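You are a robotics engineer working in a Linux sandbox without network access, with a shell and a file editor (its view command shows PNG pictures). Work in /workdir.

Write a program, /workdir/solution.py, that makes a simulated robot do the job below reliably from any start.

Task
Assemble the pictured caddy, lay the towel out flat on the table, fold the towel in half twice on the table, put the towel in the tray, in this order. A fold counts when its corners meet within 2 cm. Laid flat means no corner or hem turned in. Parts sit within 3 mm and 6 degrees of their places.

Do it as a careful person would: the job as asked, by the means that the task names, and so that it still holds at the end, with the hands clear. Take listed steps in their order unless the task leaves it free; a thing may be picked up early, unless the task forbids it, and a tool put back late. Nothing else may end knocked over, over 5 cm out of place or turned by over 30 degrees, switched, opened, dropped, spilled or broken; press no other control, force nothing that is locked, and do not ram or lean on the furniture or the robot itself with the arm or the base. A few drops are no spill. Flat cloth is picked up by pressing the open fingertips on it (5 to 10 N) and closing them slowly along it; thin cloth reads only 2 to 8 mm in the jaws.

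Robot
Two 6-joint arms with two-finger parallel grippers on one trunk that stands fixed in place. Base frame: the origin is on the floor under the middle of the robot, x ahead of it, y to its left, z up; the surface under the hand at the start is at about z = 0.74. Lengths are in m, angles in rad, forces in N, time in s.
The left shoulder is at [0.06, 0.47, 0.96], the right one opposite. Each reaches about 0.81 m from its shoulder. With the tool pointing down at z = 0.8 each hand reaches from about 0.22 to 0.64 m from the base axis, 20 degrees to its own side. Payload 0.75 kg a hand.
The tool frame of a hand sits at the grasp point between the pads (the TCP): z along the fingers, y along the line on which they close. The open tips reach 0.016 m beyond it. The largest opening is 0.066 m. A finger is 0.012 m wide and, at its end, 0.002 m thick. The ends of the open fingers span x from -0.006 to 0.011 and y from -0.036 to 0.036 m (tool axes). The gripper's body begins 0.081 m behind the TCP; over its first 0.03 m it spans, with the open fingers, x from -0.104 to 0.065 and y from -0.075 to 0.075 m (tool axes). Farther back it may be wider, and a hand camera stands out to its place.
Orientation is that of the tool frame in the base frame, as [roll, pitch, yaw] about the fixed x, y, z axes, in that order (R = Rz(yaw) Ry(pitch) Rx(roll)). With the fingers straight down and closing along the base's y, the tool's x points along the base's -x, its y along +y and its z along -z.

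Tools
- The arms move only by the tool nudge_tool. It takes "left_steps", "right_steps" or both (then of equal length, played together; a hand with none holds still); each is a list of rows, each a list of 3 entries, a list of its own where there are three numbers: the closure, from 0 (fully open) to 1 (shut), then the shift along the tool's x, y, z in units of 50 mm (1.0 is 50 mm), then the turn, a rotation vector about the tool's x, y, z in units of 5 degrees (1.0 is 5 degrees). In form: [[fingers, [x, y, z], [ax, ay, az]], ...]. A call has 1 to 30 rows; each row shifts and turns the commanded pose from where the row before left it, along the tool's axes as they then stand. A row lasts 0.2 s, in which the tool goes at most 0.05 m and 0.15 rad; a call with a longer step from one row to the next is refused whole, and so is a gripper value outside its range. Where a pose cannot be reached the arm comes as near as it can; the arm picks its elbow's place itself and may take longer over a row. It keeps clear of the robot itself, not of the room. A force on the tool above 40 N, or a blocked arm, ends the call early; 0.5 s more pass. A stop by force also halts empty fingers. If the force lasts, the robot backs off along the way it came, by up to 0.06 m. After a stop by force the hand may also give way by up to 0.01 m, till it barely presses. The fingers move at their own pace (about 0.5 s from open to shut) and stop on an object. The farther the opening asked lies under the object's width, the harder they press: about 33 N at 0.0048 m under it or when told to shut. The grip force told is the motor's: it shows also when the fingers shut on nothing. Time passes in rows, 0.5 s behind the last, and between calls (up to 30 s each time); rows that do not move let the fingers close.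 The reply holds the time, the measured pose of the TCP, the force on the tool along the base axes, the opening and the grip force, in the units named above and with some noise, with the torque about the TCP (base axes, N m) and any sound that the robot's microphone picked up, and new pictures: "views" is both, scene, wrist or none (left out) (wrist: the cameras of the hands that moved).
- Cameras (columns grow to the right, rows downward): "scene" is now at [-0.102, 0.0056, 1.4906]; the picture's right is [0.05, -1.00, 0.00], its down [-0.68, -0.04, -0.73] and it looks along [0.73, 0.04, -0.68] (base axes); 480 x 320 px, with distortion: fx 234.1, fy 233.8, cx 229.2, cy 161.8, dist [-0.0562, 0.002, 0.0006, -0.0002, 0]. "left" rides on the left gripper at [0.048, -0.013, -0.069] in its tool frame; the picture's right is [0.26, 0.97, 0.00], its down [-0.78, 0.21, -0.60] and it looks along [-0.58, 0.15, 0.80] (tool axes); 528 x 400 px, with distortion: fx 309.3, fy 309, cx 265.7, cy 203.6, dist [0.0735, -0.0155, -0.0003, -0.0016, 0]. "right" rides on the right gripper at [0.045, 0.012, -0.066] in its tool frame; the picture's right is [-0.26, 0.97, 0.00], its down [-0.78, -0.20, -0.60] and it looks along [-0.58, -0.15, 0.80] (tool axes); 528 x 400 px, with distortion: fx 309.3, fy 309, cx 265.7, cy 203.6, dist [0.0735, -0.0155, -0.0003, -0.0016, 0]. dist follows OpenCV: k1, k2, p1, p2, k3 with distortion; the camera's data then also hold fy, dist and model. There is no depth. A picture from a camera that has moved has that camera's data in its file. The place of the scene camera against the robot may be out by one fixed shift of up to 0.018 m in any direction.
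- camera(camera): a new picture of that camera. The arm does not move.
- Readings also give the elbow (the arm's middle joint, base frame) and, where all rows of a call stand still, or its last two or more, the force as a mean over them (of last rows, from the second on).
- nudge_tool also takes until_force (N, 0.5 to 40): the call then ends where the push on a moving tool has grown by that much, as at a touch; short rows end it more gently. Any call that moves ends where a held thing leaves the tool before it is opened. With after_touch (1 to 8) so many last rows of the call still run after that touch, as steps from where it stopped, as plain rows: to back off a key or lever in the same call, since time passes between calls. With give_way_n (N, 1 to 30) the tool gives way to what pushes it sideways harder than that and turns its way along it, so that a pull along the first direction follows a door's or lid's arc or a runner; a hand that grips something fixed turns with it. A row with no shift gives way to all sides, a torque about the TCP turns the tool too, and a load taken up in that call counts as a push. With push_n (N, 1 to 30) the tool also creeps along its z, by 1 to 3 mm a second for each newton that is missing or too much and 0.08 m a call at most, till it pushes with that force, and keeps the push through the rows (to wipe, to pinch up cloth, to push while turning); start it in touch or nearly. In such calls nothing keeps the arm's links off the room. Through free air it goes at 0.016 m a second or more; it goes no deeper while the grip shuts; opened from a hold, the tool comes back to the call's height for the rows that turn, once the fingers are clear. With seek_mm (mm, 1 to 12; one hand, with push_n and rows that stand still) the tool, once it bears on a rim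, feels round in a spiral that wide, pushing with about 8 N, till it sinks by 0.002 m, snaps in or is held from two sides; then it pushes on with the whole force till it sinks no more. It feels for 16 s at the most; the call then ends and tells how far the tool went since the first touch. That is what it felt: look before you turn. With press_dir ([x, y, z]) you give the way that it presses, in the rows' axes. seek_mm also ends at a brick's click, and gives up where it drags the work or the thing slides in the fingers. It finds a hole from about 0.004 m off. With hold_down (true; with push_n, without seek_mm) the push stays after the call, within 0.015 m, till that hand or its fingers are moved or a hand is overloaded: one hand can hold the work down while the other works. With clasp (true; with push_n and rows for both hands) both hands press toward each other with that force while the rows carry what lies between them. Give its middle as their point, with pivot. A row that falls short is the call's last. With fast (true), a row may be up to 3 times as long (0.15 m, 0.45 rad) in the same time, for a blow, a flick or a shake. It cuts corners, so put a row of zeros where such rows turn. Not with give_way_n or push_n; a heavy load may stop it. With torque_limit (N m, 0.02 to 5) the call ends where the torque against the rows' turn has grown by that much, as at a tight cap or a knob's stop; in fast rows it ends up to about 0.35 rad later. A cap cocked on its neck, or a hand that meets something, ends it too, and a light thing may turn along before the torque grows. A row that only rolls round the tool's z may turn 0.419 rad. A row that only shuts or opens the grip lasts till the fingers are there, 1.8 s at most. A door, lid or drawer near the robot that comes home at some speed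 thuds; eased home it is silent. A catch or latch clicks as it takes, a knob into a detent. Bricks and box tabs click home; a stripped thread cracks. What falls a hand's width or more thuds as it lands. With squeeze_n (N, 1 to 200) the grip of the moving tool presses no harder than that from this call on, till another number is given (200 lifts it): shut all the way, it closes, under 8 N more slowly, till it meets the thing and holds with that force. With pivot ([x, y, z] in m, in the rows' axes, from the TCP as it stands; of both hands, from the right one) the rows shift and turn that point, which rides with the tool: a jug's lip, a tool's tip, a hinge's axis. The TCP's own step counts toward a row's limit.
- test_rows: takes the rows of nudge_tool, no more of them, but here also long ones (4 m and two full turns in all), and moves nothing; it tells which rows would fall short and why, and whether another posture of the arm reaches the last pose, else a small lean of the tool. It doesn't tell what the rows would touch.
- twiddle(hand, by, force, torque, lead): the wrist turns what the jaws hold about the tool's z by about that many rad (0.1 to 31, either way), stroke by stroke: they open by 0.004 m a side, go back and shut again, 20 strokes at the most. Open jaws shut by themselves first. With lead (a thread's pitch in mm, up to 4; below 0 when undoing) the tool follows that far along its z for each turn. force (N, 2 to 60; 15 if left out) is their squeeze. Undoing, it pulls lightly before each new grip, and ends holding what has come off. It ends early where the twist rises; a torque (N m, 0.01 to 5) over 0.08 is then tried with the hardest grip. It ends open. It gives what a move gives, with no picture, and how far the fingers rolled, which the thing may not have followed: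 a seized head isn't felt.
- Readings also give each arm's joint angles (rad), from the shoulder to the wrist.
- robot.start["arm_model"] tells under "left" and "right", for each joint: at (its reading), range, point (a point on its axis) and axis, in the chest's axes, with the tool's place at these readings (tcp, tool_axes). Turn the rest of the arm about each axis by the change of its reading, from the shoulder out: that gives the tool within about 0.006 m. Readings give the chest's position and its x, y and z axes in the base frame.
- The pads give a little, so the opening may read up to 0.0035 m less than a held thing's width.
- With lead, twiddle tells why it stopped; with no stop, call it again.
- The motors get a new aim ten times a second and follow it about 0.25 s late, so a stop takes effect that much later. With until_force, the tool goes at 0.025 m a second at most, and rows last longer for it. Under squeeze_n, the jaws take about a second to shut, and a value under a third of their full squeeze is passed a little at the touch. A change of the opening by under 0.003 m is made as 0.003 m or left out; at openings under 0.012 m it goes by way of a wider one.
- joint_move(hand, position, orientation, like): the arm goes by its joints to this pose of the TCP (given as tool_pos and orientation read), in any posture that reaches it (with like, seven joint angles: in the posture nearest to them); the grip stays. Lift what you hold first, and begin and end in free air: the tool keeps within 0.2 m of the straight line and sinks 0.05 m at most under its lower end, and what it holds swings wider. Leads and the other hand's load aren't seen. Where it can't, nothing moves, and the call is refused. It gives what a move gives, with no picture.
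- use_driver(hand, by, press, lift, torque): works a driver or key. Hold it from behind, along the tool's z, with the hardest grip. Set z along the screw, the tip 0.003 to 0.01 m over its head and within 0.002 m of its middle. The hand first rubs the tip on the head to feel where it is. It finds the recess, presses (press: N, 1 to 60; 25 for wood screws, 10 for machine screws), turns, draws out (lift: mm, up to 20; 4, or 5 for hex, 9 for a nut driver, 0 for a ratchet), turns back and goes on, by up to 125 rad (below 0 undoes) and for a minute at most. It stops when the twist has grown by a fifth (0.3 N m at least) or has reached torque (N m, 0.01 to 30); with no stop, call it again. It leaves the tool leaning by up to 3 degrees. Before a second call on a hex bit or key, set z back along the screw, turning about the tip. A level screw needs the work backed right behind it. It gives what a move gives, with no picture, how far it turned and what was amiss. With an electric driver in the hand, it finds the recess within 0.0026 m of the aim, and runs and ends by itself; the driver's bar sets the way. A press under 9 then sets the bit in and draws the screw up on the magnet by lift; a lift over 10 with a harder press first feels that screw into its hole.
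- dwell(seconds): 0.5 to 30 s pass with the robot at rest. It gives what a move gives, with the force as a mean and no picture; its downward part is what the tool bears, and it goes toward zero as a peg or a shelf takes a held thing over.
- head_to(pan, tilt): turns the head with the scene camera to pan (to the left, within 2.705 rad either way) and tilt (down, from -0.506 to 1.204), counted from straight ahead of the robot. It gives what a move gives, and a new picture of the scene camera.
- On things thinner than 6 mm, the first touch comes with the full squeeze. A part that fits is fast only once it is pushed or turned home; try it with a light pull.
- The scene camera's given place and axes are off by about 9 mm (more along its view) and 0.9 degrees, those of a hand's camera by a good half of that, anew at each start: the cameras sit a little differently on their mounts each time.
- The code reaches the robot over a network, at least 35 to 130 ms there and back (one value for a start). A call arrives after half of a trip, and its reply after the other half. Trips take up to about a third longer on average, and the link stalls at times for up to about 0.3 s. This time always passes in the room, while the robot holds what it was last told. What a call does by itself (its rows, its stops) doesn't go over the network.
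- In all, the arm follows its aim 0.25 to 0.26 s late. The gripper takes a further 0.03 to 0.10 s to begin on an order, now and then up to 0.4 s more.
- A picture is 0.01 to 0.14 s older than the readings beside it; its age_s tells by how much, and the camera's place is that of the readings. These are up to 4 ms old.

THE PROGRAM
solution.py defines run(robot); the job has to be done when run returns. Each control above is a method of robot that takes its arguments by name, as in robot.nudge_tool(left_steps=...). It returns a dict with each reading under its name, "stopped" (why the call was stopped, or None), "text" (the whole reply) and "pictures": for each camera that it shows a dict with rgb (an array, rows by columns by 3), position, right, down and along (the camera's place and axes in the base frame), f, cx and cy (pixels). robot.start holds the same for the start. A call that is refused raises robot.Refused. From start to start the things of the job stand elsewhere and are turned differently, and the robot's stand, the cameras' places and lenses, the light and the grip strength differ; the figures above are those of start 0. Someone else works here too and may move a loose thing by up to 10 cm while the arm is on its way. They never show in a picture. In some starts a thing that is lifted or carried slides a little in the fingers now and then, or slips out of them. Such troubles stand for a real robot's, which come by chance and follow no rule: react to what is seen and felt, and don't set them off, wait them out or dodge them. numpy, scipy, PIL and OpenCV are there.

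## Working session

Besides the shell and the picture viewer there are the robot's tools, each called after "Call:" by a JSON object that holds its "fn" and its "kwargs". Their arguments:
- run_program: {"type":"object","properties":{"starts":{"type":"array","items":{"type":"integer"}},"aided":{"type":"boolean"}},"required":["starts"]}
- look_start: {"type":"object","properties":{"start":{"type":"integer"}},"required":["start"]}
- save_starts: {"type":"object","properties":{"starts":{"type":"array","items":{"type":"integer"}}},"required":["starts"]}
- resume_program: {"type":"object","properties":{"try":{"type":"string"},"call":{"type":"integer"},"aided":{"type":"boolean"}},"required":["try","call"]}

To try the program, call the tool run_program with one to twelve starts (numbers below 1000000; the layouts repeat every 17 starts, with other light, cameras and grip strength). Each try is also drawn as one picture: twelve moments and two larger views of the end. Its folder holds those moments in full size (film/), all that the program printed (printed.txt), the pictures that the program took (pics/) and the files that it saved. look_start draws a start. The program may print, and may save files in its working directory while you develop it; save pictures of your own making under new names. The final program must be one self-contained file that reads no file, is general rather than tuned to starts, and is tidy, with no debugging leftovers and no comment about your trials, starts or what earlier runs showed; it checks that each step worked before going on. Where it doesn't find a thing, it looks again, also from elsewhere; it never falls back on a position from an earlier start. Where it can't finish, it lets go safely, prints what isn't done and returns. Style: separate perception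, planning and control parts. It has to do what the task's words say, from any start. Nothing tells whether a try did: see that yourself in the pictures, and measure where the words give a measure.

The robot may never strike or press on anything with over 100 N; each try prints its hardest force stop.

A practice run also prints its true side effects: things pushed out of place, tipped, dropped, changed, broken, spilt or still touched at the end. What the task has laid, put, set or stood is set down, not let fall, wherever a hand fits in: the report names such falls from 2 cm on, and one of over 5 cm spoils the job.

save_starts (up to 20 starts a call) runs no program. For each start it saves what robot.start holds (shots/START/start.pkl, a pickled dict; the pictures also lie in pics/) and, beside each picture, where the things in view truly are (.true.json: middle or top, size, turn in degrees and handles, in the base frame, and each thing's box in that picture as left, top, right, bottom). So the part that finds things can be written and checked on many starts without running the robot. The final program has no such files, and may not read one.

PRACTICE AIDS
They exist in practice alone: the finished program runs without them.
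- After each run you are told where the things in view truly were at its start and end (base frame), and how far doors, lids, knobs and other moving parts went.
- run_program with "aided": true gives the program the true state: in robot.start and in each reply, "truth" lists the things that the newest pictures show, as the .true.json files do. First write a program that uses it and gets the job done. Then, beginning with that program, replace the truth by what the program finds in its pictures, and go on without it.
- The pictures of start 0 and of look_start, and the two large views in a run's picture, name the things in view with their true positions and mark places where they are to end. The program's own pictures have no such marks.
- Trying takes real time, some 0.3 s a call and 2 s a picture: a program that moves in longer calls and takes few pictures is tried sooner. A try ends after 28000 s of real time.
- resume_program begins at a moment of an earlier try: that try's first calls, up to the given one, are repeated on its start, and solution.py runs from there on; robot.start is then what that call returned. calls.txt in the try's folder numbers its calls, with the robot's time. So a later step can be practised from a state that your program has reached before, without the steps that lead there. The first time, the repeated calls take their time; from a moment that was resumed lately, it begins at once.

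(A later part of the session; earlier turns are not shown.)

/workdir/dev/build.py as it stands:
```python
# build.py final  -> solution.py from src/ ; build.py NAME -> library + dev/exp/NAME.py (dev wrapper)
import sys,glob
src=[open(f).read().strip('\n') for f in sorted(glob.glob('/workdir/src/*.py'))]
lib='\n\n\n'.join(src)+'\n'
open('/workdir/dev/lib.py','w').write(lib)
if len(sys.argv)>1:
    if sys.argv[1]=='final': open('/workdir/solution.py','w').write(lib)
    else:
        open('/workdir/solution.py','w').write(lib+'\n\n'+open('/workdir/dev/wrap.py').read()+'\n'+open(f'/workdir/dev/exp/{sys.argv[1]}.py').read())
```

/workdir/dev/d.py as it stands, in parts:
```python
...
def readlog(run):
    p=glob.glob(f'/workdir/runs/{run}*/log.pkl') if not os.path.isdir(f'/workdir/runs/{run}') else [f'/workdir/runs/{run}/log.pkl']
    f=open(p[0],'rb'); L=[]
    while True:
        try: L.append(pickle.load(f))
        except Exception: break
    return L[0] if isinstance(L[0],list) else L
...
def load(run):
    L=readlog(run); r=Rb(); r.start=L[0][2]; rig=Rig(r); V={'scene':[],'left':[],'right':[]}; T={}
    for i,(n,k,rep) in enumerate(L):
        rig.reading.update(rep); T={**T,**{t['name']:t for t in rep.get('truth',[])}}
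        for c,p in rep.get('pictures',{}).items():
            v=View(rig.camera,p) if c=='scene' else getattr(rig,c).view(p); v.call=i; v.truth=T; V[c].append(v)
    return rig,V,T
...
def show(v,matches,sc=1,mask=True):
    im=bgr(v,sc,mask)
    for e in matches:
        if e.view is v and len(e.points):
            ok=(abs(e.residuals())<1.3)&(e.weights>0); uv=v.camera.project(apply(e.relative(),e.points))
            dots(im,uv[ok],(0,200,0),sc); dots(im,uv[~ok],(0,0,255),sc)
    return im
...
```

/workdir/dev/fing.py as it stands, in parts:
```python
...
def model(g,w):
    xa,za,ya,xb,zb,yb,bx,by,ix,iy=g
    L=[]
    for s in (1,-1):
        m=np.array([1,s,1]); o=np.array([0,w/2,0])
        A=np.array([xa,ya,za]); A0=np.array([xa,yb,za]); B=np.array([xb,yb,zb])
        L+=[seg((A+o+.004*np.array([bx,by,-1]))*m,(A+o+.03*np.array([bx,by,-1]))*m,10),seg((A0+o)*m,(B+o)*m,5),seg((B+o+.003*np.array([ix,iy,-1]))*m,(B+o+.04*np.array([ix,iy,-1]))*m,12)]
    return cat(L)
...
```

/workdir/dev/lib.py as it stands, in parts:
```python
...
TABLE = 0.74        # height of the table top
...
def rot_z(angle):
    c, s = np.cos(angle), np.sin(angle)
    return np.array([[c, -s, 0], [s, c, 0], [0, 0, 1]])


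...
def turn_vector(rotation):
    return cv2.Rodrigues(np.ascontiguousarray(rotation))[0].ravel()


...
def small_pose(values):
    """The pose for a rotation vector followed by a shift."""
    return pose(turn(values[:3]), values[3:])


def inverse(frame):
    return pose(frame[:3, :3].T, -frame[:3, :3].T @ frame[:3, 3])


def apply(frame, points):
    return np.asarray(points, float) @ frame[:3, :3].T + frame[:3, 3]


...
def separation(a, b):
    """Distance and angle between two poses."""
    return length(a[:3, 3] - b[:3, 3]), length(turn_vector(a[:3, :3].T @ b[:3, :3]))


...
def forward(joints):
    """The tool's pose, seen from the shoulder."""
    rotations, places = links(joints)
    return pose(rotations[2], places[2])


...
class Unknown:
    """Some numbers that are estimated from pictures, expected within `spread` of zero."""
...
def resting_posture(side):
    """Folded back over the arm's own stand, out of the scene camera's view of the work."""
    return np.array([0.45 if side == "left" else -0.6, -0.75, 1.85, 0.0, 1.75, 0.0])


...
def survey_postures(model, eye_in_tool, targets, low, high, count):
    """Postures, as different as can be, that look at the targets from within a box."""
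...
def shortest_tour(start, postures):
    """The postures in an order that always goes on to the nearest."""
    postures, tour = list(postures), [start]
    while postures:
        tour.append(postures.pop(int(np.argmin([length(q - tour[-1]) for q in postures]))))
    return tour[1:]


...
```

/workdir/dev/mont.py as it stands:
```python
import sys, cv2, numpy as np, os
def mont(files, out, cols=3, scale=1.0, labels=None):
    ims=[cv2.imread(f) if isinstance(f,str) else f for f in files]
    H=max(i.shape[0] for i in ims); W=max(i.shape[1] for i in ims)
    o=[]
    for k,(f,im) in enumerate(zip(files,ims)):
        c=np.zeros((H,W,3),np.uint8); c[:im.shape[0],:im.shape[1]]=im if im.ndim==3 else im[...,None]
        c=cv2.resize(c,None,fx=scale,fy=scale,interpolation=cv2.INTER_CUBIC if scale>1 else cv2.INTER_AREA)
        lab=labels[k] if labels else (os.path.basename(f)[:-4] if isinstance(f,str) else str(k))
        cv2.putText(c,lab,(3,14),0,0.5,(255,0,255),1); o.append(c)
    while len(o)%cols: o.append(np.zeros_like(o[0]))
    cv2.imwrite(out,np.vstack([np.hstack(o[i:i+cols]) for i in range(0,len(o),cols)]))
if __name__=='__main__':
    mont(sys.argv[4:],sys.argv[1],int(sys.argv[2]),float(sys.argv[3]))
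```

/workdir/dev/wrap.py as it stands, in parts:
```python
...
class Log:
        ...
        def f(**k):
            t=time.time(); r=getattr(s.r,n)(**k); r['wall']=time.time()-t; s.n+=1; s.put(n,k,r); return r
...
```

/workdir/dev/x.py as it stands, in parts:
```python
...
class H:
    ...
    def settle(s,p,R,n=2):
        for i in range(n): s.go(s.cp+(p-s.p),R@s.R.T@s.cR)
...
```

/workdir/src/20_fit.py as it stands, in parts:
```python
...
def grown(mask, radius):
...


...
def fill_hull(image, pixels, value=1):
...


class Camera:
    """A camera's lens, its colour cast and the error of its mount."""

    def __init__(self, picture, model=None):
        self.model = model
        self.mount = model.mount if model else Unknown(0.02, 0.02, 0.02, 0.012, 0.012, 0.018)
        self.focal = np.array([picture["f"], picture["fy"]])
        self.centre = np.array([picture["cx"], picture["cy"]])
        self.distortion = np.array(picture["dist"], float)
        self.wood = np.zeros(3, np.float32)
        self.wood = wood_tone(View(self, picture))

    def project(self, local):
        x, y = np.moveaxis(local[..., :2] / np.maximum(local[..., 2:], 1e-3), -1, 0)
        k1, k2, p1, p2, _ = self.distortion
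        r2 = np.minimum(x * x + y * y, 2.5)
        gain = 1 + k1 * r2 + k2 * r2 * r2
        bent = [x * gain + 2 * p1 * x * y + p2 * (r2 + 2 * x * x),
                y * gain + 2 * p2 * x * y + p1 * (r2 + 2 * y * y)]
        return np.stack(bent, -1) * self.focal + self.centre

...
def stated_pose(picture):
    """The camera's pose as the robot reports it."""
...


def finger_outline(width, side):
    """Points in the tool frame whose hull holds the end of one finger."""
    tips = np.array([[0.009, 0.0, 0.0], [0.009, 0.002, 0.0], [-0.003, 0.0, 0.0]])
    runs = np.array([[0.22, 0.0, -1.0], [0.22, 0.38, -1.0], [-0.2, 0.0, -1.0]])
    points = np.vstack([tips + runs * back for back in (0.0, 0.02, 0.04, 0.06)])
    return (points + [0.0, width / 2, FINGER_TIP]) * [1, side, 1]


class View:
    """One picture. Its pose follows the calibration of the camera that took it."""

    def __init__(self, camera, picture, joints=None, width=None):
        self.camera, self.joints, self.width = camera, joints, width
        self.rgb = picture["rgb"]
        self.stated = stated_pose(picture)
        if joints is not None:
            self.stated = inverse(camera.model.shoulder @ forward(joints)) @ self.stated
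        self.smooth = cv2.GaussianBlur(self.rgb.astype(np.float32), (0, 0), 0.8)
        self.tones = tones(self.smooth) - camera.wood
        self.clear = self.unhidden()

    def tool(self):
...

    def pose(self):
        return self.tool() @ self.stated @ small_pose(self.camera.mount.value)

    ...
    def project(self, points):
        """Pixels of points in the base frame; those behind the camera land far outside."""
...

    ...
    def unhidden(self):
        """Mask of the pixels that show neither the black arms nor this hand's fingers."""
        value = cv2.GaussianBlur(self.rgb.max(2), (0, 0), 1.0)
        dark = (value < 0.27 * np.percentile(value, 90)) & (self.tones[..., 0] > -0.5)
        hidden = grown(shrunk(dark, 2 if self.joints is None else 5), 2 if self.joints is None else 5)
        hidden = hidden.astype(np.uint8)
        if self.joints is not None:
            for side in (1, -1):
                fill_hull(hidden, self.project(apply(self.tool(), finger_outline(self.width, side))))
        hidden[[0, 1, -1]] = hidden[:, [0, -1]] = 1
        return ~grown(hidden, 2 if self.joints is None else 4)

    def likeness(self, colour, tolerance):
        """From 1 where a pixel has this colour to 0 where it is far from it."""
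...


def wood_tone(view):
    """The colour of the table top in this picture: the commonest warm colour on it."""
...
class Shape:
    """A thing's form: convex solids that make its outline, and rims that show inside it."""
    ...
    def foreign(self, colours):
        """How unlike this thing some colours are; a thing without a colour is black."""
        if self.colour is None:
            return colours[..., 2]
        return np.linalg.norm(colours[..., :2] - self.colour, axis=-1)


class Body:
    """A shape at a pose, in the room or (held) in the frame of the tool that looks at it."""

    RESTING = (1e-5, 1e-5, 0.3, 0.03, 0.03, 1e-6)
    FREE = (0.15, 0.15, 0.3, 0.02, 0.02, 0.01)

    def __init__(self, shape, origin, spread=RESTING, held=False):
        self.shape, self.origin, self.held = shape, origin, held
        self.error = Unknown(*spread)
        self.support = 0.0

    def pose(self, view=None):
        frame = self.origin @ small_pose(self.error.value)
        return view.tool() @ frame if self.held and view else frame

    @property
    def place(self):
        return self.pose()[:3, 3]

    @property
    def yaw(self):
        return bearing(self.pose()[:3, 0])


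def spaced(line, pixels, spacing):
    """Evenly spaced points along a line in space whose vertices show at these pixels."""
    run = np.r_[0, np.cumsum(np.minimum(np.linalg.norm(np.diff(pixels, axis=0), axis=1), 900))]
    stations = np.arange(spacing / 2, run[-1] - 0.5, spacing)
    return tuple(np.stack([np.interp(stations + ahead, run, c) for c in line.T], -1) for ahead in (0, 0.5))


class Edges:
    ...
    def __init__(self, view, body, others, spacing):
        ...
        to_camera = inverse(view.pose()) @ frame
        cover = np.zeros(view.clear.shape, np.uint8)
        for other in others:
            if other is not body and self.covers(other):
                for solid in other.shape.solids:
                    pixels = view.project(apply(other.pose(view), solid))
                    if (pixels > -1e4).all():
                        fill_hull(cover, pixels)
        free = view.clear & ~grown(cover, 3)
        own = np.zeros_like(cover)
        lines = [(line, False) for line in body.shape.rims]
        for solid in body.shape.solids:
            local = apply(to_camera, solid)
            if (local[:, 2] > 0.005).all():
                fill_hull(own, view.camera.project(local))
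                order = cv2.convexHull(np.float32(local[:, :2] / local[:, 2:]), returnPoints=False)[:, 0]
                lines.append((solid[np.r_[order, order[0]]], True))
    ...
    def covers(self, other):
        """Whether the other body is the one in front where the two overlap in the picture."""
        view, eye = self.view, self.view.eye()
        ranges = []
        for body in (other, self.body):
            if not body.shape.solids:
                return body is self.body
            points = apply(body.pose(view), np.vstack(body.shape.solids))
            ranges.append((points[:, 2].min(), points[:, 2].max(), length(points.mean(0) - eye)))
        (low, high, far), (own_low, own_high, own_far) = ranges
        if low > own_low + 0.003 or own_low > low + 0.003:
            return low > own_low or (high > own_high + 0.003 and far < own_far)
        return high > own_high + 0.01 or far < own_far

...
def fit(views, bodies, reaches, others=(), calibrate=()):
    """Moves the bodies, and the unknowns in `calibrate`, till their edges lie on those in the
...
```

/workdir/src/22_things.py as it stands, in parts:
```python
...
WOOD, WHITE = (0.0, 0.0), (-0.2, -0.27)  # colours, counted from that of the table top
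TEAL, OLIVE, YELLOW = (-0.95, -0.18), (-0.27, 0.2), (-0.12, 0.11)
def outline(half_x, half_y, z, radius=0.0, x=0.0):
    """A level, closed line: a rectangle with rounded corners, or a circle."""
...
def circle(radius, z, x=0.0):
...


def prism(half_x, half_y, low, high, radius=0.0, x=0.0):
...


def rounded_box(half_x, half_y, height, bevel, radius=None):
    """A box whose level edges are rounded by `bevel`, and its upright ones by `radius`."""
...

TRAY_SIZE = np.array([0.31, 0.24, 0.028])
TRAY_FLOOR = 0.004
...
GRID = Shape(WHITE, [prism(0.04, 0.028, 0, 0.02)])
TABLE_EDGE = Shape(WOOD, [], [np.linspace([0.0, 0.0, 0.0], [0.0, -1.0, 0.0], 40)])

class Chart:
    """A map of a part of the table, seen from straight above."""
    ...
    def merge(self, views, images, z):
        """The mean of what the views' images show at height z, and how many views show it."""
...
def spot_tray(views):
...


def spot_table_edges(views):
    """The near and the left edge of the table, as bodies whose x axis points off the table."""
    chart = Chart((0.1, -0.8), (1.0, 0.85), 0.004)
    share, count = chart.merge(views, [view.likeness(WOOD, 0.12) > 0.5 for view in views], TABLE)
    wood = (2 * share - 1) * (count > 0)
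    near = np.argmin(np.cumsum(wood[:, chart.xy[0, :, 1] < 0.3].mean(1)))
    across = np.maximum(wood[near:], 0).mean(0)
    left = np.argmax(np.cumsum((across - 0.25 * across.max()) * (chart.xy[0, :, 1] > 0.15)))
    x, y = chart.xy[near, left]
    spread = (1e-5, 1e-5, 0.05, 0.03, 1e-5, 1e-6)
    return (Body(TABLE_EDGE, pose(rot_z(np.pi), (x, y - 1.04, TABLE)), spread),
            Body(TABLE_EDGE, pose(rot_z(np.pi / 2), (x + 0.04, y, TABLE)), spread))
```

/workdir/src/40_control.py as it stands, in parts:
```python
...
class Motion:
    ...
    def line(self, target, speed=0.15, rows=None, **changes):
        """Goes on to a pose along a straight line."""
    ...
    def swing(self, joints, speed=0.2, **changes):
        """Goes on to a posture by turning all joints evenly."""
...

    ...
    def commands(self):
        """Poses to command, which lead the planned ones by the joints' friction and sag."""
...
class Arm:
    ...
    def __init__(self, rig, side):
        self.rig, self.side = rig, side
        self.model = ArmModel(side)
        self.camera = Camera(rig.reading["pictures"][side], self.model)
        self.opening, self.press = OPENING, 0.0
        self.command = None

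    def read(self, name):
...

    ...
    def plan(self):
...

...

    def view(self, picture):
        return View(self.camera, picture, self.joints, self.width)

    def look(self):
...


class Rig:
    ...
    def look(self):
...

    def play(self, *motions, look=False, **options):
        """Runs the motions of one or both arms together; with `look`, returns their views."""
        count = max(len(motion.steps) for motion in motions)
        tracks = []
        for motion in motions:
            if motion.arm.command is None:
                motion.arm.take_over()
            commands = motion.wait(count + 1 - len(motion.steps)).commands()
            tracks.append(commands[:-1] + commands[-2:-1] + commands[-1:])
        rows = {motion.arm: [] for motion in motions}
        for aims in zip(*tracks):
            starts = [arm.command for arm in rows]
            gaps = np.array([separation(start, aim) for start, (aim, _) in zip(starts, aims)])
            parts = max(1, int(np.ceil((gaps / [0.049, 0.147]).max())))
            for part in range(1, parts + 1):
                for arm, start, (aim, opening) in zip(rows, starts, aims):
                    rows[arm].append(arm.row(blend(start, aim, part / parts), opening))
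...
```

```bash
cd /workdir/src; python3 - <<'E'
s=open('20_fit.py').read()
a=s.index("def finger_outline"); b=s.index("class View:")
s=s[:a]+'''def finger_lines(camera_side, side):
    """The back, end and inner edge of one finger as its hand's camera sees them: five points
    in the tool frame, with y counted from the pad."""
    if side == camera_side:
        corner, end, back = [9.8, 2.2, 13.4], [[9.8, 0.9, 13.4], [-0.3, 0.9, 13.9]], [0.193, 0.456, -1]
    else:
        corner, end, back = [8.9, 0.2, 15.3], [[8.9, -0.7, 15.3], [-1.4, -0.7, 15.1]], [0.221, 0.367, -1]
    corner, end, back, inner = np.array(corner), np.array(end), np.array(back), np.array([-0.345, 0.093, -1])
    return [np.array(line) * [1, side, 1] / 1000 for line in
            ([corner + 30 * back, corner + 2 * back], end, [end[1] + 2 * inner, end[1] + 35 * inner])]


'''+s[b:]
s=s.replace("""            for side in (1, -1):
                fill_hull(hidden, self.project(apply(self.tool(), finger_outline(self.width, side))))
""","""            for side in (1, -1):
                back, end, inner = finger_lines(np.sign(self.stated[1, 3]), side)
                points = np.vstack([back, end, inner, 2 * back[0] - back[1], 2 * inner[1] - inner[0]])
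                fill_hull(hidden, self.project(apply(self.tool(), points + [0, side * self.width / 2, 0])))
""")
s=s.replace("def finger_lines(camera_side, side):\n    \"\"\"The back, end and inner edge of one finger as its hand's camera sees them: five points\n    in the tool frame, with y counted from the pad.\"\"\"","def finger_lines(camera_side, side):\n    \"\"\"The back, end and inner edge of one finger as its hand's camera sees them: three lines\n    in the tool frame, with y counted from the pad.\"\"\"")
s=s.replace("""    @property
    def place(self):""","""    def may_show(self, view):
        \"\"\"Mask of the pixels at which this body can be seen.\"\"\"
        return view.clear

    @property
    def place(self):""")
s=s.replace("""def spaced(line""",'''class Finger(Body):
    """One finger of a hand, as seen by that hand's camera."""

    def __init__(self, view, side):
        lines = [line[::-side] for line in finger_lines(np.sign(view.stated[1, 3]), side)]
        super().__init__(Shape(None, [], lines), np.eye(4), (0.003,) * 3 + (0.0002,) * 3, held=True)
        self.camera, self.side = view.camera, side

    def pose(self, view=None):
        return super().pose(view) @ pose(position=(0, self.side * view.width / 2, 0))

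    def may_show(self, view):
        return np.full(view.clear.shape, view.camera is self.camera)


def spaced(line''')
s=s.replace("free = view.clear & ~grown(cover, 3)","free = body.may_show(view) & ~grown(cover, 3)")
s=s.replace("""        view, eye = self.view, self.view.eye()
        ranges = []
        for body in (other, self.body):
            if not body.shape.solids:
                return body is self.body
""","""        if not (other.shape.solids and self.body.shape.solids):
            return not self.body.held
        view, eye = self.view, self.view.eye()
        ranges = []
        for body in (other, self.body):
""")
open('20_fit.py','w').write(s)
s=open('22_things.py').read()
a=s.index("TRAY_SIZE ="); b=s.index("TABLE_EDGE =")
s=s[:a]+'''TRAY_SIZE, TRAY_FLOOR = np.array([0.31, 0.24, 0.029]), 0.004
TRAY = Shape(WHITE, [rounded_box(0.155, 0.12, TRAY_SIZE[2], 0.002, 0.02)])
BOARD_HEIGHT = 0.008
BOARD = Shape(YELLOW, [rounded_box(0.095, 0.09, 0.009, 0.0034, 0.008)])
CADDY_FLOOR, CADDY_TOP, WELL_X, RING_X = 0.0145, 0.0215, -0.0347, 0.0477
CADDY = Shape(WHITE,
              [rounded_box(0.0817, 0.038, CADDY_FLOOR, 0.0034), prism(0.0464, 0.035, CADDY_FLOOR, CADDY_TOP, x=WELL_X),
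               prism(0.031, 0.031, CADDY_FLOOR, CADDY_TOP, 0.031, RING_X)],
              [outline(0.0414, 0.03, CADDY_TOP, x=WELL_X), outline(0.0464, 0.035, CADDY_TOP, x=WELL_X),
               circle(0.0275, CADDY_TOP, RING_X), circle(0.031, CADDY_TOP, RING_X)])
CUP = Shape(TEAL, [prism(0.026, 0.026, 0, 0.05, 0.026)], [circle(0.026, 0.05), circle(0.023, 0.05)])
SOAP = Shape(OLIVE, [rounded_box(0.0337, 0.022, 0.024, 0.004)])
GRID = Shape(WHITE, [prism(0.039, 0.028, 0.0188, 0.0198)],
             [np.array([[x, -0.024, 0.0198], [x, 0.024, 0.0198]]) for x in np.arange(-0.033, 0.034, 0.006)])
'''+s[b:]
open('22_things.py','w').write(s)
s=open('40_control.py').read()
s=s.replace("""    def view(self, picture):""",'''    def settle(self, target, tolerance=0.0007):
        """Corrects what is left of the way to a pose."""
        for _ in range(3):
            distance, angle = separation(self.tool, target)
            if distance < tolerance and angle < 15 * tolerance:
                return
            self.rig.play(self.plan().line(target, 0.05))

    def view(self, picture):''')
s=s.replace("tracks.append(commands[:-1] + commands[-2:-1] + commands[-1:])","tracks.append(commands[:-1] + commands[-2:-1] * 2 + commands[-1:])")
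open('40_control.py','w').write(s)
E
cat > 50_task.py <<'E'
# ======================================================================================
# The task: getting to know the robot and the table
# ======================================================================================

class Workplace:
    """What is known about the table, and the means to learn it."""

    def __init__(self, rig):
        self.rig = rig
        self.tray = self.near_edge = self.left_edge = None
        self.eyes = {}

    def rest(self, *arms, **changes):
        self.rig.play(*[arm.plan().swing(resting_posture(arm.side), **changes) for arm in arms])

    def survey(self, arm, targets, low, high, count):
        postures = survey_postures(arm.model, self.eyes[arm], targets, low, high, count)
        views = [self.rig.play(arm.plan().swing(q), look=True)[0] for q in shortest_tour(arm.joints, postures)]
        self.rest(arm)
        return views

    def calibrate(self):
        """Learns the errors of both arms and all cameras from pictures of the fingers, the tray
        and the table's edges."""
        rig, fingers = self.rig, []
        for arm in (rig.left, rig.right):
            view = arm.look()
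            self.eyes[arm] = view.stated
            fingers += [Finger(view, 1), Finger(view, -1)]
            fit([view], fingers[-2:], [40, 30, 20, 12, 6, 4, 3], calibrate=[arm.model.mount])
        self.rest(rig.left, rig.right)
        overview = rig.look()
        tray = spot_tray([overview])
        near, left = spot_table_edges([overview])
        middle, corner = tray.place, np.array([near.place[0] + 0.05, left.place[1] - 0.05, TABLE])
        views = self.survey(rig.left, [middle + [0, 0.03, 0], corner, middle + [-0.08, 0.08, 0]],
                            (0.22, middle[1] + 0.05, 0.99), (0.6, 0.45, 1.2), 9)
        views += self.survey(rig.right, [middle, middle + [-0.08, -0.25, 0], middle + [-0.05, -0.12, 0]],
                             (0.25, middle[1] - 0.45, 0.99), (0.6, middle[1] + 0.05, 1.2), 9)
        unknowns = rig.left.model.unknowns + rig.right.model.unknowns
        fit(views, [tray], [48, 40, 28, 18, 10], calibrate=[u for u in unknowns if u not in (rig.left.model.mount, rig.right.model.mount)])
        near, left = spot_table_edges(views)
        fit(views, [tray, near, left] + fingers, [14, 9, 6, 4, 3, 2, 2], calibrate=unknowns)
        self.tray, self.near_edge, self.left_edge = tray, near, left
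        return views
E
cd ../dev; python3 build.py; cat > t.py <<'E'
from d import *
for run in sys.argv[1:]:
    rig,V,T=load(run); t=time.time(); fingers=[]
    for a in (rig.left,rig.right):
        v=V[a.side][0]; fingers+=[Finger(v,1),Finger(v,-1)]; M0=fit([v],fingers[-2:],[40,30,20,12,6,4,3],calibrate=[a.model.mount]); print('  f',[round(f.support,2) for f in fingers[-2:]],np.degrees(a.model.mount.value[:3]).round(2),(a.model.mount.value[3:]*1000).round(1))
    sv=V['scene'][1]; tray=spot_tray([sv]); near,left=spot_table_edges([sv])
    views=V['left'][2:]+V['right'][2:]; U=rig.left.model.unknowns+rig.right.model.unknowns
    for v in views: v.clear=v.unhidden()
    M=fit(views,[tray],[48,40,28,18,10],calibrate=U[:2]+U[3:5])
    near,left=spot_table_edges(views)
    M=fit(views,[tray,near,left]+fingers,[14,9,6,4,3,2,2],calibrate=U)
    print(run,round(time.time()-t,1),np.array([b.support for b in [tray,near,left]+fingers]),(tray.place-T['tray']['centre'])*1000,np.degrees(tray.yaw)-T['tray']['yaw'],near.place,np.degrees(near.yaw),left.place,np.degrees(left.yaw))
    for a in (rig.left,rig.right):
        m=a.model; print('  ',np.degrees(m.offsets.value).round(1),np.degrees(m.stand.value[:3]).round(2),(m.stand.value[3:]*1000).round(1),np.degrees(m.mount.value[:3]).round(2),(m.mount.value[3:]*1000).round(1))
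    print('   ',np.array([f.error.value[3:]*1000 for f in fingers]).round(1).tolist())
mont([show(v,M) for v in views[::4]],'../view/a.png',3,.8)
E
python3 t.py 008_start3 008_start8 008_start13 008_start0
```

```text
  f [0.92, 0.93] [ 0.02 -0.14  0.3 ] [-2.1 -3.9  7.1]
  f [0.92, 0.9] [ 0.05 -0.12  0.33] [-5.2  0.1 -6.2]
008_start3 4.7 [0.831 0.95  0.911 0.352 0.52  0.422 0.535] [  3.406   3.402 -14.   ] 90.06842758609416 [ 0.252 -0.428  0.74 ] -179.5690977729927 [0.292 0.586 0.74 ] 90.14006074335886
   [-0.1 -0.1  0.2  3.  -0.1 -0.9] [-0.12  0.14 -0.48] [ 0.2  0.1 -2.2] [-0.15 -0.03  0.44] [-1.8 -3.8  7.9]
   [ 0.2  0.6 -0.1 -1.8 -1.9 -1.8] [ 0.2  -0.16  0.67] [0.2 1.3 0.3] [-0.04 -0.15  0.28] [-5.4 -0.2 -5.7]
    [[-0.1, 0.4, -0.3], [-0.1, -0.1, -0.1], [0.0, -0.6, 0.2], [0.0, 0.3, 0.2]]
  f [0.9, 0.92] [-0.49 -0.06 -0.09] [ 2.   1.2 -3. ]
  f [0.83, 0.84] [ 0.46  0.6  -0.56] [ 0.  -2.7  6.3]
008_start8 4.8 [0.881 0.918 0.445 0.49  0.353 0.411 0.528] [  4.973   3.639 -14.   ] 90.53137714946155 [ 0.251 -0.472  0.74 ] 179.97959097707366 [0.292 0.559 0.74 ] 88.43292506359307
   [-0.2 -0.5 -0.5  3.1 -2.3  1. ] [ 0.16  0.56 -0.84] [-3.6  5.3 -4.4] [-0.79 -0.15  0.33] [ 1.3  0.6 -3.5]
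   [-0.3 -0.4 -0.7  5.9  1.2 -1.1] [ 0.47  0.4  -1.26] [ 4.4 -5.3 -0.7] [ 0.72  0.25 -0.19] [ 1.9 -1.7  5.2]
    [[-0.2, 0.1, -0.1], [-0.0, 0.0, 0.0], [0.0, 1.0, -0.2], [0.2, -0.5, -0.1]]
  f [0.91, 0.92] [ 0.04 -0.21 -0.08] [-1.3 -3.8  2.3]
  f [0.88, 0.86] [ 0.06  0.64 -1.17] [-2.1 -7.3  1.6]
008_start13 4.7 [0.869 0.951 0.382 0.613 0.409 0.496 0.537] [ -2.676   0.845 -14.   ] 89.41498210693378 [ 0.241 -0.528  0.74 ] 179.73435953905684 [0.284 0.525 0.74 ] 85.9193526649873
   [-0.1 -0.1 -0.2  1.8 -1.1  1.8] [-0.34  0.41 -0.58] [-3.8  2.4 -4.7] [-0.   -0.12 -0.09] [-1.8 -4.1  1.5]
   [-0.3 -0.2 -0.6  2.9  2.9  0.5] [ 0.29  1.15 -1.09] [ 4.6 -2.7  3.1] [ 0.17  0.41 -0.65] [-0.3 -6.6 -2.2]
    [[-0.2, -0.1, -0.0], [0.1, 0.0, 0.1], [0.1, 1.0, -0.1], [0.1, -0.5, -0.1]]
  f [0.91, 0.92] [ 0.04 -0.1   0.  ] [1.2 4.6 5.1]
  f [0.82, 0.85] [-0.21 -0.24 -0.07] [ 1.5 -2.5  1.7]
008_start0 4.5 [0.689 0.932 0.322 0.624 0.398 0.41  0.34 ] [  3.755   6.054 -14.   ] 90.60665158135897 [ 0.252 -0.512  0.74 ] -179.53877212809127 [0.284 0.512 0.74 ] 92.28872044983424
   [ 0.1  0.2  0.3 -0.5  0.4  1. ] [-0.33  0.28  0.51] [3.3 7.5 0.7] [ 0.12  0.12 -0.25] [-0.   4.2  5.9]
   [ 0.2  0.  -1.1 -2.9  1.1 -0.1] [1.86 0.2  0.91] [-3.2 -7.4 -4.7] [ 0.28 -0.1  -0.66] [ 1.2  0.2 -2.3]
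    [[-0.2, 0.1, -0.1], [-0.0, -0.0, -0.0], [0.0, 0.2, -0.0], [0.1, -0.4, -0.1]]
```

```bash
cd /workdir/dev; cat >> t.py <<'E'
mont([show(V['right'][0],M0,1,False)]+[show(v,M,1,False) for v in views[::5]],'../view/a.png',3,1.1)
for v in V['right'][:6]: print(v.width,v.stated[:3,3]*1000,v.stated[:3,2])
E
python3 t.py 008_start0 | tail -6
```

```text
0.0659 [ 45.306  13.072 -65.841] [-0.576 -0.152  0.803]
0.0659 [ 46.289  12.815 -65.961] [-0.578 -0.152  0.802]
0.0659 [ 46.434  12.566 -65.467] [-0.577 -0.152  0.802]
0.0659 [ 44.801  12.762 -65.862] [-0.577 -0.152  0.802]
0.0659 [ 44.529  12.588 -65.189] [-0.577 -0.152  0.802]
0.0659 [ 44.288  13.003 -65.668] [-0.577 -0.152  0.803]
```

View /workdir/view/a.png

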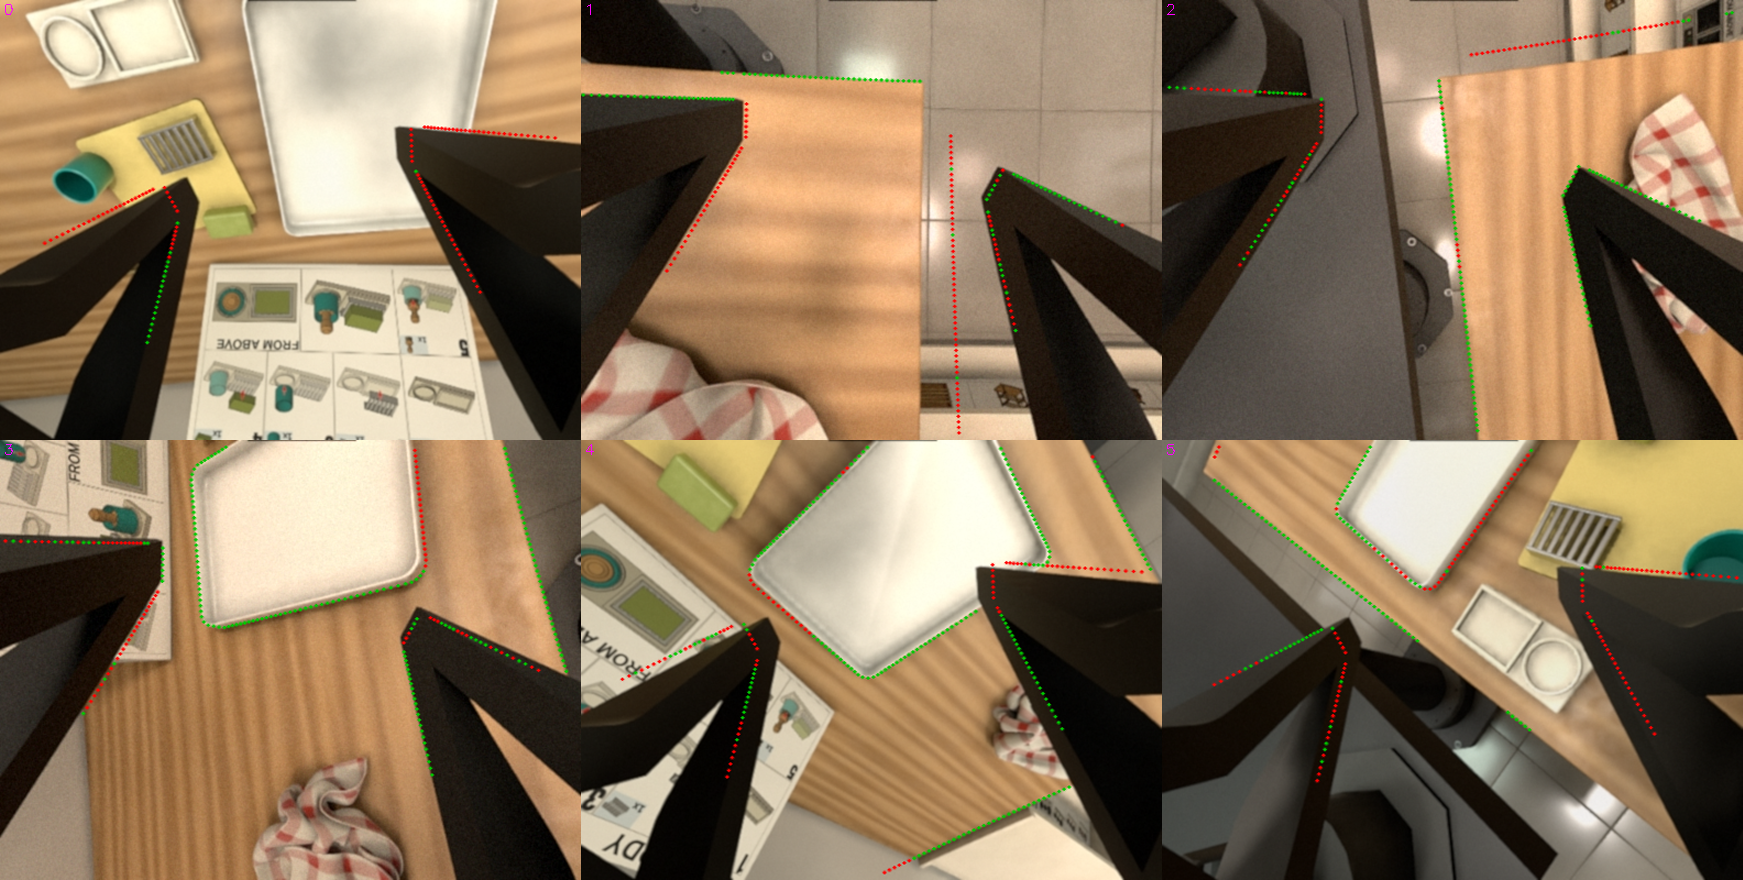

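```bash
cd /workdir/dev; cat > t3.py <<'E'
from d import *
np.set_printoptions(precision=2)
for run in ('008_start0','007_start8'):
  L=readlog(run); st={}; A=[]
  for n,k,r in L:
    st.update(r)
    if 'right' in r.get('pictures',{}):
        p=r['pictures']['right']; q=np.array(st['right_joint angles'])[[0,1,3,4,5,6]]; Tq=pose(position=(.06,-.47,.96))@forward(q)
        Tt=pose(Rotation.from_euler('xyz',st['right_orientation']).as_matrix(),st['right_tool_pos']); C=stated_pose(p)
        A.append(np.r_[st['t'],(Tt[:3,3]-Tq[:3,3])*1000,turn_vector(Tt[:3,:3]@Tq[:3,:3].T)*1000,(C[:3,3]-apply(Tq,[.0453,.0127,-.0657]))*1000,(C[:3,3]-apply(Tt,[.0453,.0127,-.0657]))*1000])
  print(np.array(A)[:16]); print(np.std(A,0))
E
python3 t3.py
```

```text
[[ 0.   -0.27  0.1  -0.03  0.3  -1.58 -0.37 -0.37  0.47  0.04 -0.01  0.37  0.14]
 [54.3   0.07  0.3  -0.19  1.03 -1.2  -1.13 -0.72  0.98 -0.23 -0.78  0.67 -0.04]
 [57.3   0.19  0.13 -0.01  1.37 -0.97 -1.81 -0.68  0.92 -0.39 -0.82  0.76 -0.33]
 [61.6  -0.5  -0.08 -0.58  1.08  0.49 -1.06 -0.4   0.39 -0.38  0.11  0.47  0.21]
 [63.7  -0.43 -0.    0.25 -0.76 -0.89 -2.05 -0.06  0.83 -0.05  0.51  0.71 -0.3 ]
 [66.4  -0.35 -0.41 -0.09  1.41 -0.28 -2.37 -0.19  0.6  -0.1   0.27  1.02  0.05]
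 [69.7  -0.44 -0.5  -0.22  0.85  0.18 -1.1   0.01  0.94 -0.2   0.47  1.47  0.03]
 [72.5  -0.14 -0.02  0.33  0.47 -1.92 -0.93  0.18  1.74 -0.19  0.43  1.81 -0.56]
 [78.4  -0.17 -0.15 -0.04 -0.59  1.08  0.39 -0.72  0.25 -0.06 -0.64  0.35 -0.04]
 [81.5  -0.77  0.55  0.01 -1.63  1.4   3.15 -1.35  1.46  0.16 -0.76  0.74  0.14]
 [84.2  -0.25  0.    0.28 -1.29 -0.45 -0.41 -0.94  1.59  0.61 -0.64  1.5   0.27]
 [87.3  -0.29 -0.3  -0.48 -1.09  1.74 -0.03 -1.3   0.97 -0.43 -1.16  1.17  0.07]
 [90.5  -0.2   0.03 -0.2  -0.67 -0.41 -0.85 -0.65  0.66 -0.32 -0.47  0.57 -0.07]
 [94.2  -0.31 -0.26 -0.66  0.17  0.39 -2.13 -1.04  1.48 -0.78 -0.8   1.7  -0.13]]
[22.56  0.23  0.27  0.29  1.    1.07  1.34  0.46  0.45  0.31  0.56  0.48  0.22]
[[ 0.   -0.2  -0.66  0.29  0.69  0.34 -1.77 -1.81  0.25  3.48 -1.66  0.89  3.17]
 [ 4.3  -0.16 -0.25  0.84  0.29 -2.17 -3.29 -2.3   0.61  4.08 -2.04  0.74  3.33]
 [ 5.5   0.37  0.5   0.39 -1.05 -1.64  0.72 -1.29  0.96  4.15 -1.55  0.43  3.84]
 [ 6.8   0.12  0.12  0.39 -0.47 -2.36  0.32 -1.56  0.59  4.09 -1.51  0.46  3.81]
 [ 8.   -0.13  0.15  0.44 -1.81 -1.83  0.32 -2.    0.91  3.85 -1.75  0.66  3.52]
 [ 9.2  -0.69  0.03  0.34 -0.9   0.95 -1.07 -2.35  0.76  3.88 -1.75  0.62  3.51]
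 [10.6   0.44  0.54  0.6  -0.5  -2.33  0.32 -1.33  1.22  3.9  -1.61  0.66  3.41]
 [15.9  -0.05  0.45  0.53 -0.41 -0.64 -0.6  -1.8   0.97  4.11 -1.72  0.46  3.62]
 [22.3   0.03  0.24  0.35  0.43  0.04 -0.66 -2.98  1.    1.92 -3.03  0.73  1.56]
 [28.5   0.01  0.2  -0.06 -1.82 -0.65 -0.09 -0.31  0.87  4.07 -0.28  0.52  4.16]
 [35.4   0.05  0.73  0.37  1.45 -0.25 -3.16 -0.77 -2.34  2.15 -0.62 -3.14  1.89]
 [43.1   0.12 -0.07  0.05 -0.4   0.17  0.04 -0.55  4.29  1.96 -0.68  4.34  1.93]
 [50.6   0.01 -0.31  0.97 -0.79 -0.96 -1.11 -2.09  1.99  2.73 -2.07  2.22  1.81]
 [56.4  -0.06 -0.38  1.06 -1.66 -1.77 -0.17 -2.98  2.23  2.55 -2.87  2.55  1.67]
 [62.6  -0.34 -0.25  0.36  1.91 -0.97 -0.64 -0.12  1.75  4.61  0.27  2.14  4.2 ]
 [64.5  -0.41  0.11 -0.46 -0.39  0.57 -1.25 -2.08  1.88  2.75 -1.74  1.71  3.2 ]]
[35.58  0.29  0.29  0.37  1.17  1.14  1.12  1.36  1.57  0.77  1.47  1.68  0.78]
```

```bash
cd /workdir/dev; cat > t3.py <<'E'
from d import *
np.set_printoptions(precision=2)
for run in ('008_start0','007_start8','008_start8','008_start13','008_start3'):
 for h in ('right','left'):
  L=readlog(run); st={}; A=[];b=[];Rr=[];Q=[]
  for n,k,r in L:
    st.update(r)
    if h in r.get('pictures',{}):
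        p=r['pictures'][h]
        Tt=pose(Rotation.from_euler('xyz',st[h+'_orientation']).as_matrix(),st[h+'_tool_pos']); C=stated_pose(p)
        A.append(np.c_[Tt[:3,:3],np.eye(3)]); b.append(C[:3,3]-Tt[:3,3]); Rr.append(Tt[:3,:3].T@C[:3,:3]); Q.append(st[h+'_joint angles'])
  A=np.vstack(A); b=np.concatenate(b); x=np.linalg.lstsq(A,b,rcond=None)[0]; x0=np.linalg.lstsq(A[:,:3],b,rcond=None)[0]
  print(run,h,x*1000,np.std(A@x-b)*1000,'|',x0*1000,np.std(A[:,:3]@x0-b)*1000,np.std([turn_vector(Rr[0].T@r) for r in Rr],0)*1000)
  if run=='008_start8' and h=='left': print(np.c_[(A[:,:3]@x0-b).reshape(-1,3)*1000,Q])
E
python3 t3.py
```

```text
008_start0 right [ 45.42  11.98 -65.96  -0.16   1.16  -0.2 ] 0.15638784548937817 | [ 45.48  12.22 -65.65] 0.6014023876921386 [0.59 0.68 0.7 ]
008_start0 left [ 47.82 -12.6  -69.33  -0.02  -1.11   0.43] 0.13946930337278046 | [ 47.76 -12.78 -69.33] 0.6543032817847553 [0.98 0.79 0.7 ]
007_start8 right [ 47.8   12.64 -69.61   0.78   0.75  -0.52] 0.27409398627454423 | [ 47.31  12.99 -69.15] 0.49611317149676337 [1.12 1.16 1.23]
007_start8 left [-49.07  68.59 -86.11 -97.76 -81.57 -16.38] 0.0978194295432041 | [ 48.52 -13.17 -69.67] 0.12556283706140417 [0.51 0.17 0.38]
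008_start8 right [ 47.76  12.73 -69.24   0.77   0.65  -0.21] 0.15869720929282233 | [ 47.53  12.83 -68.79] 0.273023823796923 [0.98 0.82 0.53]
008_start8 left [ 47.7  -12.75 -69.46  -0.82  -0.64   0.35] 0.15687398847859998 | [ 47.87 -12.78 -69.7 ] 0.4471112767771482 [1.38 1.44 0.82]
[[ 0.59  0.56 -0.21  0.95  0.51  0.    1.14  0.    1.5   0.95]
 [ 0.93  0.69 -0.34 -0.44 -0.75  0.    1.86 -0.    1.74  0.01]
 [ 0.59  0.5  -0.14  0.63 -0.18  0.    1.71 -0.3   2.02 -0.52]
 [ 0.75  0.62 -0.18  1.4   0.43  0.    1.49 -0.87  1.1  -0.15]
 [ 0.64  0.95 -0.15  0.82  0.1   0.    1.9   0.    0.51 -1.18]
 [ 0.89  0.82 -0.14  0.89  0.78  0.    0.79 -0.04  1.18 -1.31]
 [ 0.55  0.9  -0.15 -0.12  0.46  0.    0.89  0.88  2.06 -0.28]
 [ 0.95  0.19  0.02  0.07  0.18  0.    1.24  0.11  2.02  1.64]
 [ 0.82  0.7  -0.08  0.35  0.95  0.    0.7   1.04  1.4   1.67]
 [ 0.96  0.55 -0.15  1.23  0.86  0.    0.42 -0.19  1.69  1.34]
 [ 0.48  0.6  -0.01  0.74  0.3   0.    1.87  1.08  0.49  1.19]
 [ 0.65  0.52  0.05 -0.24 -0.75  0.    2.38  0.21  1.34  1.36]
 [ 1.02  1.06 -0.37  0.04 -0.71  0.    2.06  0.51  1.48 -1.64]
 [ 0.72  1.19 -0.    1.13 -0.07  0.    2.19 -1.42  0.37 -1.48]]
008_start13 right [ 47.79  12.65 -69.51   0.37   0.78  -0.25] 0.17247682480049406 | [ 47.68  12.85 -69.12] 0.3441857359738039 [1.1  1.45 0.98]
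008_start13 left [ 47.73 -12.65 -69.36  -0.41  -0.71   0.17] 0.13095517821241384 | [ 47.68 -12.81 -69.34] 0.3889284865754646 [1.48 1.2  0.94]
008_start3 right [ 47.83  12.64 -69.18  -0.51  -0.78  -0.08] 0.14364852875801878 | [ 48.08  12.46 -69.26] 0.2990287490109823 [0.7  1.16 0.64]
008_start3 left [ 47.8  -12.6  -69.34   0.66   0.54   0.34] 0.11844649356938662 | [ 47.63 -12.45 -69.7 ] 0.31616598518195194 [0.72 1.21 0.81]
```

```bash
cd /workdir/src; python3 - <<'E'
s=open('20_fit.py').read()
a=s.index("    def __init__(self, picture, model=None):"); b=s.index("    def project(self, local):")
s=s[:a]+'''    def __init__(self, picture, model=None, joints=None, width=None):
        self.model = model
        self.seat = stated_pose(picture)  # on the tool, or in the room for the scene camera
        self.mount = Unknown(0.02, 0.02, 0.02, 0.012, 0.012, 0.018)
        if model:
            self.seat, self.mount = inverse(model.tool(joints)) @ self.seat, model.mount
        self.focal = np.array([picture["f"], picture["fy"]])
        self.centre = np.array([picture["cx"], picture["cy"]])
        self.distortion = np.array(picture["dist"], float)
        self.wood = np.zeros(3, np.float32)
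        self.wood = wood_tone(View(self, picture, joints, width))

    def pose(self):
        return self.seat @ small_pose(self.mount.value)

'''+s[b:]
s=s.replace("""        self.stated = stated_pose(picture)
        if joints is not None:
            self.stated = inverse(camera.model.shoulder @ forward(joints)) @ self.stated
""","")
s=s.replace("return self.tool() @ self.stated @ small_pose(self.camera.mount.value)","return self.tool() @ self.camera.pose()")
s=s.replace("np.sign(self.stated[1, 3])","np.sign(self.camera.seat[1, 3])").replace("np.sign(view.stated[1, 3])","np.sign(view.camera.seat[1, 3])")
s=s.replace("            return colours[..., 2]\n","            return np.maximum(colours[..., 2], 4.0)\n")
open('20_fit.py','w').write(s)
s=open('40_control.py').read()
s=s.replace("self.camera = Camera(rig.reading[\"pictures\"][side], self.model)","self.camera = Camera(rig.reading[\"pictures\"][side], self.model, self.joints, self.width)")
open('40_control.py','w').write(s)
s=open('50_task.py').read()
s=s.replace("        self.eyes = {}\n","").replace("self.eyes[arm], targets","arm.camera.pose(), targets").replace("            self.eyes[arm] = view.stated\n","")
s=s.replace("calibrate=[u for u in unknowns if u not in (rig.left.model.mount, rig.right.model.mount)])","calibrate=unknowns)").replace("fit(views, [tray], [48","fit(views, [tray] + fingers, [48")
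open('50_task.py','w').write(s)
s=open('22_things.py').read()
s=s.replace("""    across = np.maximum(wood[near:], 0).mean(0)
    left = np.argmax(np.cumsum((across - 0.25 * across.max()) * (chart.xy[0, :, 1] > 0.15)))
""","""    across = wood[near:near + 120].mean(0)
    left = np.argmax(np.cumsum(across - 0.25 * across.max() + 0.25 * across.min() + 9 * (chart.xy[0, :, 1] < 0.15)))
""").replace("across - 0.25 * across.max() + 0.25 * across.min() + 9 *","across + 9 *")
s=s.replace("""    across = wood[near:near + 120].mean(0)
    left = np.argmax(np.cumsum(across + 9 * (chart.xy[0, :, 1] < 0.15)))
""","""    across = np.sort(wood[near:near + 120], 0)[-30:].mean(0)
    left = np.argmax(np.cumsum(np.where(chart.xy[0, :, 1] < 0.15, 1, across - 0.5)))
""").replace("np.sort(wood[near:near + 120], 0)[-30:].mean(0)","wood[near + 5:near + 120].sum(0) / np.maximum((count > 0)[near + 5:near + 120].sum(0), 1)").replace("1, across - 0.5)","1, across + 0.2 * (across != 0) - 0.01)")
a=s.index("def spot_table_edges"); 
s=s[:a]+'''def spot_table_edges(views):
    """The near and the left edge of the table, as bodies whose x axis points off the table."""
    chart = Chart((0.1, -0.8), (0.75, 0.85), 0.004)
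    share, count = chart.merge(views, [view.likeness(WOOD, 0.11) > 0.5 for view in views], TABLE)
    wood, ys = (2 * share - 1) * (count > 0), chart.xy[0, :, 1]
    near = np.argmin(np.cumsum(wood[:, ys < 0.3].mean(1)))
    left = np.argmax(np.cumsum(np.where(ys < 0.15, 1, wood[near:].mean(0) - 0.01)))
    x, y = chart.xy[near, left]
    spread = (1e-5, 1e-5, 0.03, 0.03, 1e-5, 1e-6)
    return (Body(TABLE_EDGE, pose(rot_z(np.pi), (x, y - 1.04, TABLE)), spread),
            Body(TABLE_EDGE, pose(rot_z(np.pi / 2), (x + 0.04, y, TABLE)), spread))
'''
open('22_things.py','w').write(s)
E
cd ../dev; python3 build.py; sed -i 's/M=fit(views,\[tray\],\[48,40,28,18,10\],calibrate=U\[:2\]+U\[3:5\])/M=fit(views,[tray],[48,40,28],calibrate=U[:2]+U[3:5]); M=fit(views,[tray]+fingers,[18,10,6],calibrate=U)/; /^for v in V/d' t.py; cat >> t.py <<'E'
E
sed -i "s/    print('   ',np.array(\[f.error.*/    print('    med',np.median(abs(np.concatenate([e.residuals()[e.weights>0] for e in M if len(e.points) and e.body is tray]))), spot_table_edges([sv])[1].place,spot_table_edges(views)[1].place)/" t.py; python3 t.py 008_start3 008_start8 008_start13 008_start0
```

```text
  f [0.92, 0.93] [ 0.02 -0.14  0.3 ] [-2.1 -3.9  7.1]
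  f [0.92, 0.9] [ 0.05 -0.11  0.33] [-5.2  0.1 -6.2]
008_start3 5.1 [0.854 0.964 0.874 0.988 0.986 0.988 0.991] [  3.846   3.917 -14.   ] 89.99717128135893 [ 0.252 -0.456  0.74 ] -179.57088444990524 [0.296 0.586 0.74 ] 89.99873383775432
   [-0.1  0.2  0.   3.1 -0.1 -0.6] [-0.13  0.05 -0.41] [ 0.8  0.1 -1.6] [-0.02  0.08  0.39] [-2.2 -3.9  7. ]
   [ 0.2  0.7 -0.3 -1.9 -1.8 -1.8] [ 0.3  -0.09  0.7 ] [-0.3  0.1  0.7] [-0.06 -0.13  0.36] [-5.2 -0.5 -4.7]
    med 0.3448674723335836 [0.268 0.608 0.74 ] [0.288 0.584 0.74 ]
  f [0.9, 0.92] [-0.49 -0.06 -0.09] [ 2.   1.2 -3. ]
  f [0.92, 0.91] [ 0.45 -0.01  0.12] [ 3.4 -1.1 -0.4]
008_start8 5.3 [0.905 0.876 0.868 0.991 0.985 0.982 0.99 ] [  3.108   2.185 -14.   ] 90.38511933936215 [ 0.247 -0.504  0.74 ] 179.77739832944988 [0.288 0.54  0.74 ] 89.68532832913603
   [-0.3 -0.3 -0.6  3.2 -2.3  1.5] [ 0.01  0.86 -1.01] [-3.8  5.2 -1. ] [-0.85  0.16 -0.18] [ 1.5  0.7 -2.9]
   [-0.3  0.  -1.   5.9  1.3 -1.4] [ 0.45  0.5  -1.29] [ 4.7 -5.7 -2.3] [ 0.69 -0.08  0.03] [ 3.4 -0.8 -0.1]
    med 0.36075279167702934 [0.284 0.536 0.74 ] [0.288 0.536 0.74 ]
  f [0.91, 0.92] [ 0.04 -0.21 -0.08] [-1.3 -3.8  2.3]
  f [0.91, 0.91] [ 0.05 -0.   -0.3 ] [ 1.3 -5.9 -5. ]
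008_start13 5.4 [0.891 0.95  0.856 0.992 0.992 0.992 0.988] [ -3.842   0.015 -14.   ] 89.30870514980323 [ 0.239 -0.556  0.74 ] 179.61678035558703 [0.284 0.486 0.74 ] 89.4760936305885
   [-0.2 -0.3 -0.1  1.7 -1.1  1.7] [-0.14  0.45 -0.67] [-3.3  1.9 -3.7] [-0.01 -0.15 -0.12] [-1.4 -3.8  2.4]
   [-0.2 -0.5 -0.3  2.9  2.9  0.4] [ 0.22  0.92 -0.97] [ 4.3 -1.7  0.2] [ 0.08 -0.11 -0.39] [ 1.2 -6.  -4.3]
    med 0.30260323985708476 [0.284 0.496 0.74 ] [0.28  0.484 0.74 ]
  f [0.91, 0.92] [ 0.05 -0.1   0.01] [1.2 4.6 5.1]
  f [0.9, 0.89] [-0.17 -0.01 -0.36] [ -0.1   3.9 -18. ]
008_start0 5.3 [0.814 0.965 0.878 0.984 0.988 0.985 0.988] [ -5.16   -3.279 -14.   ] 89.90394665108822 [ 0.239 -0.56   0.74 ] 179.81549667857033 [0.28  0.482 0.74 ] 89.71244273926212
   [ 0.   0.2  0.3 -0.5  0.4  0.8] [-0.34  0.12  0.06] [ 1.3  0.7 -0.6] [ 0.13 -0.    0.04] [1.1 4.8 4.9]
   [ 0.2 -0.6 -0.3 -2.8  1.5  0.4] [-0.29  0.95  0.74] [-0.4 -0.9  0.7] [-0.29 -0.01 -0.46] [ -0.2   3.6 -17.9]
    med 0.31938192760358236 [0.276 0.484 0.74 ] [0.28 0.48 0.74]
```

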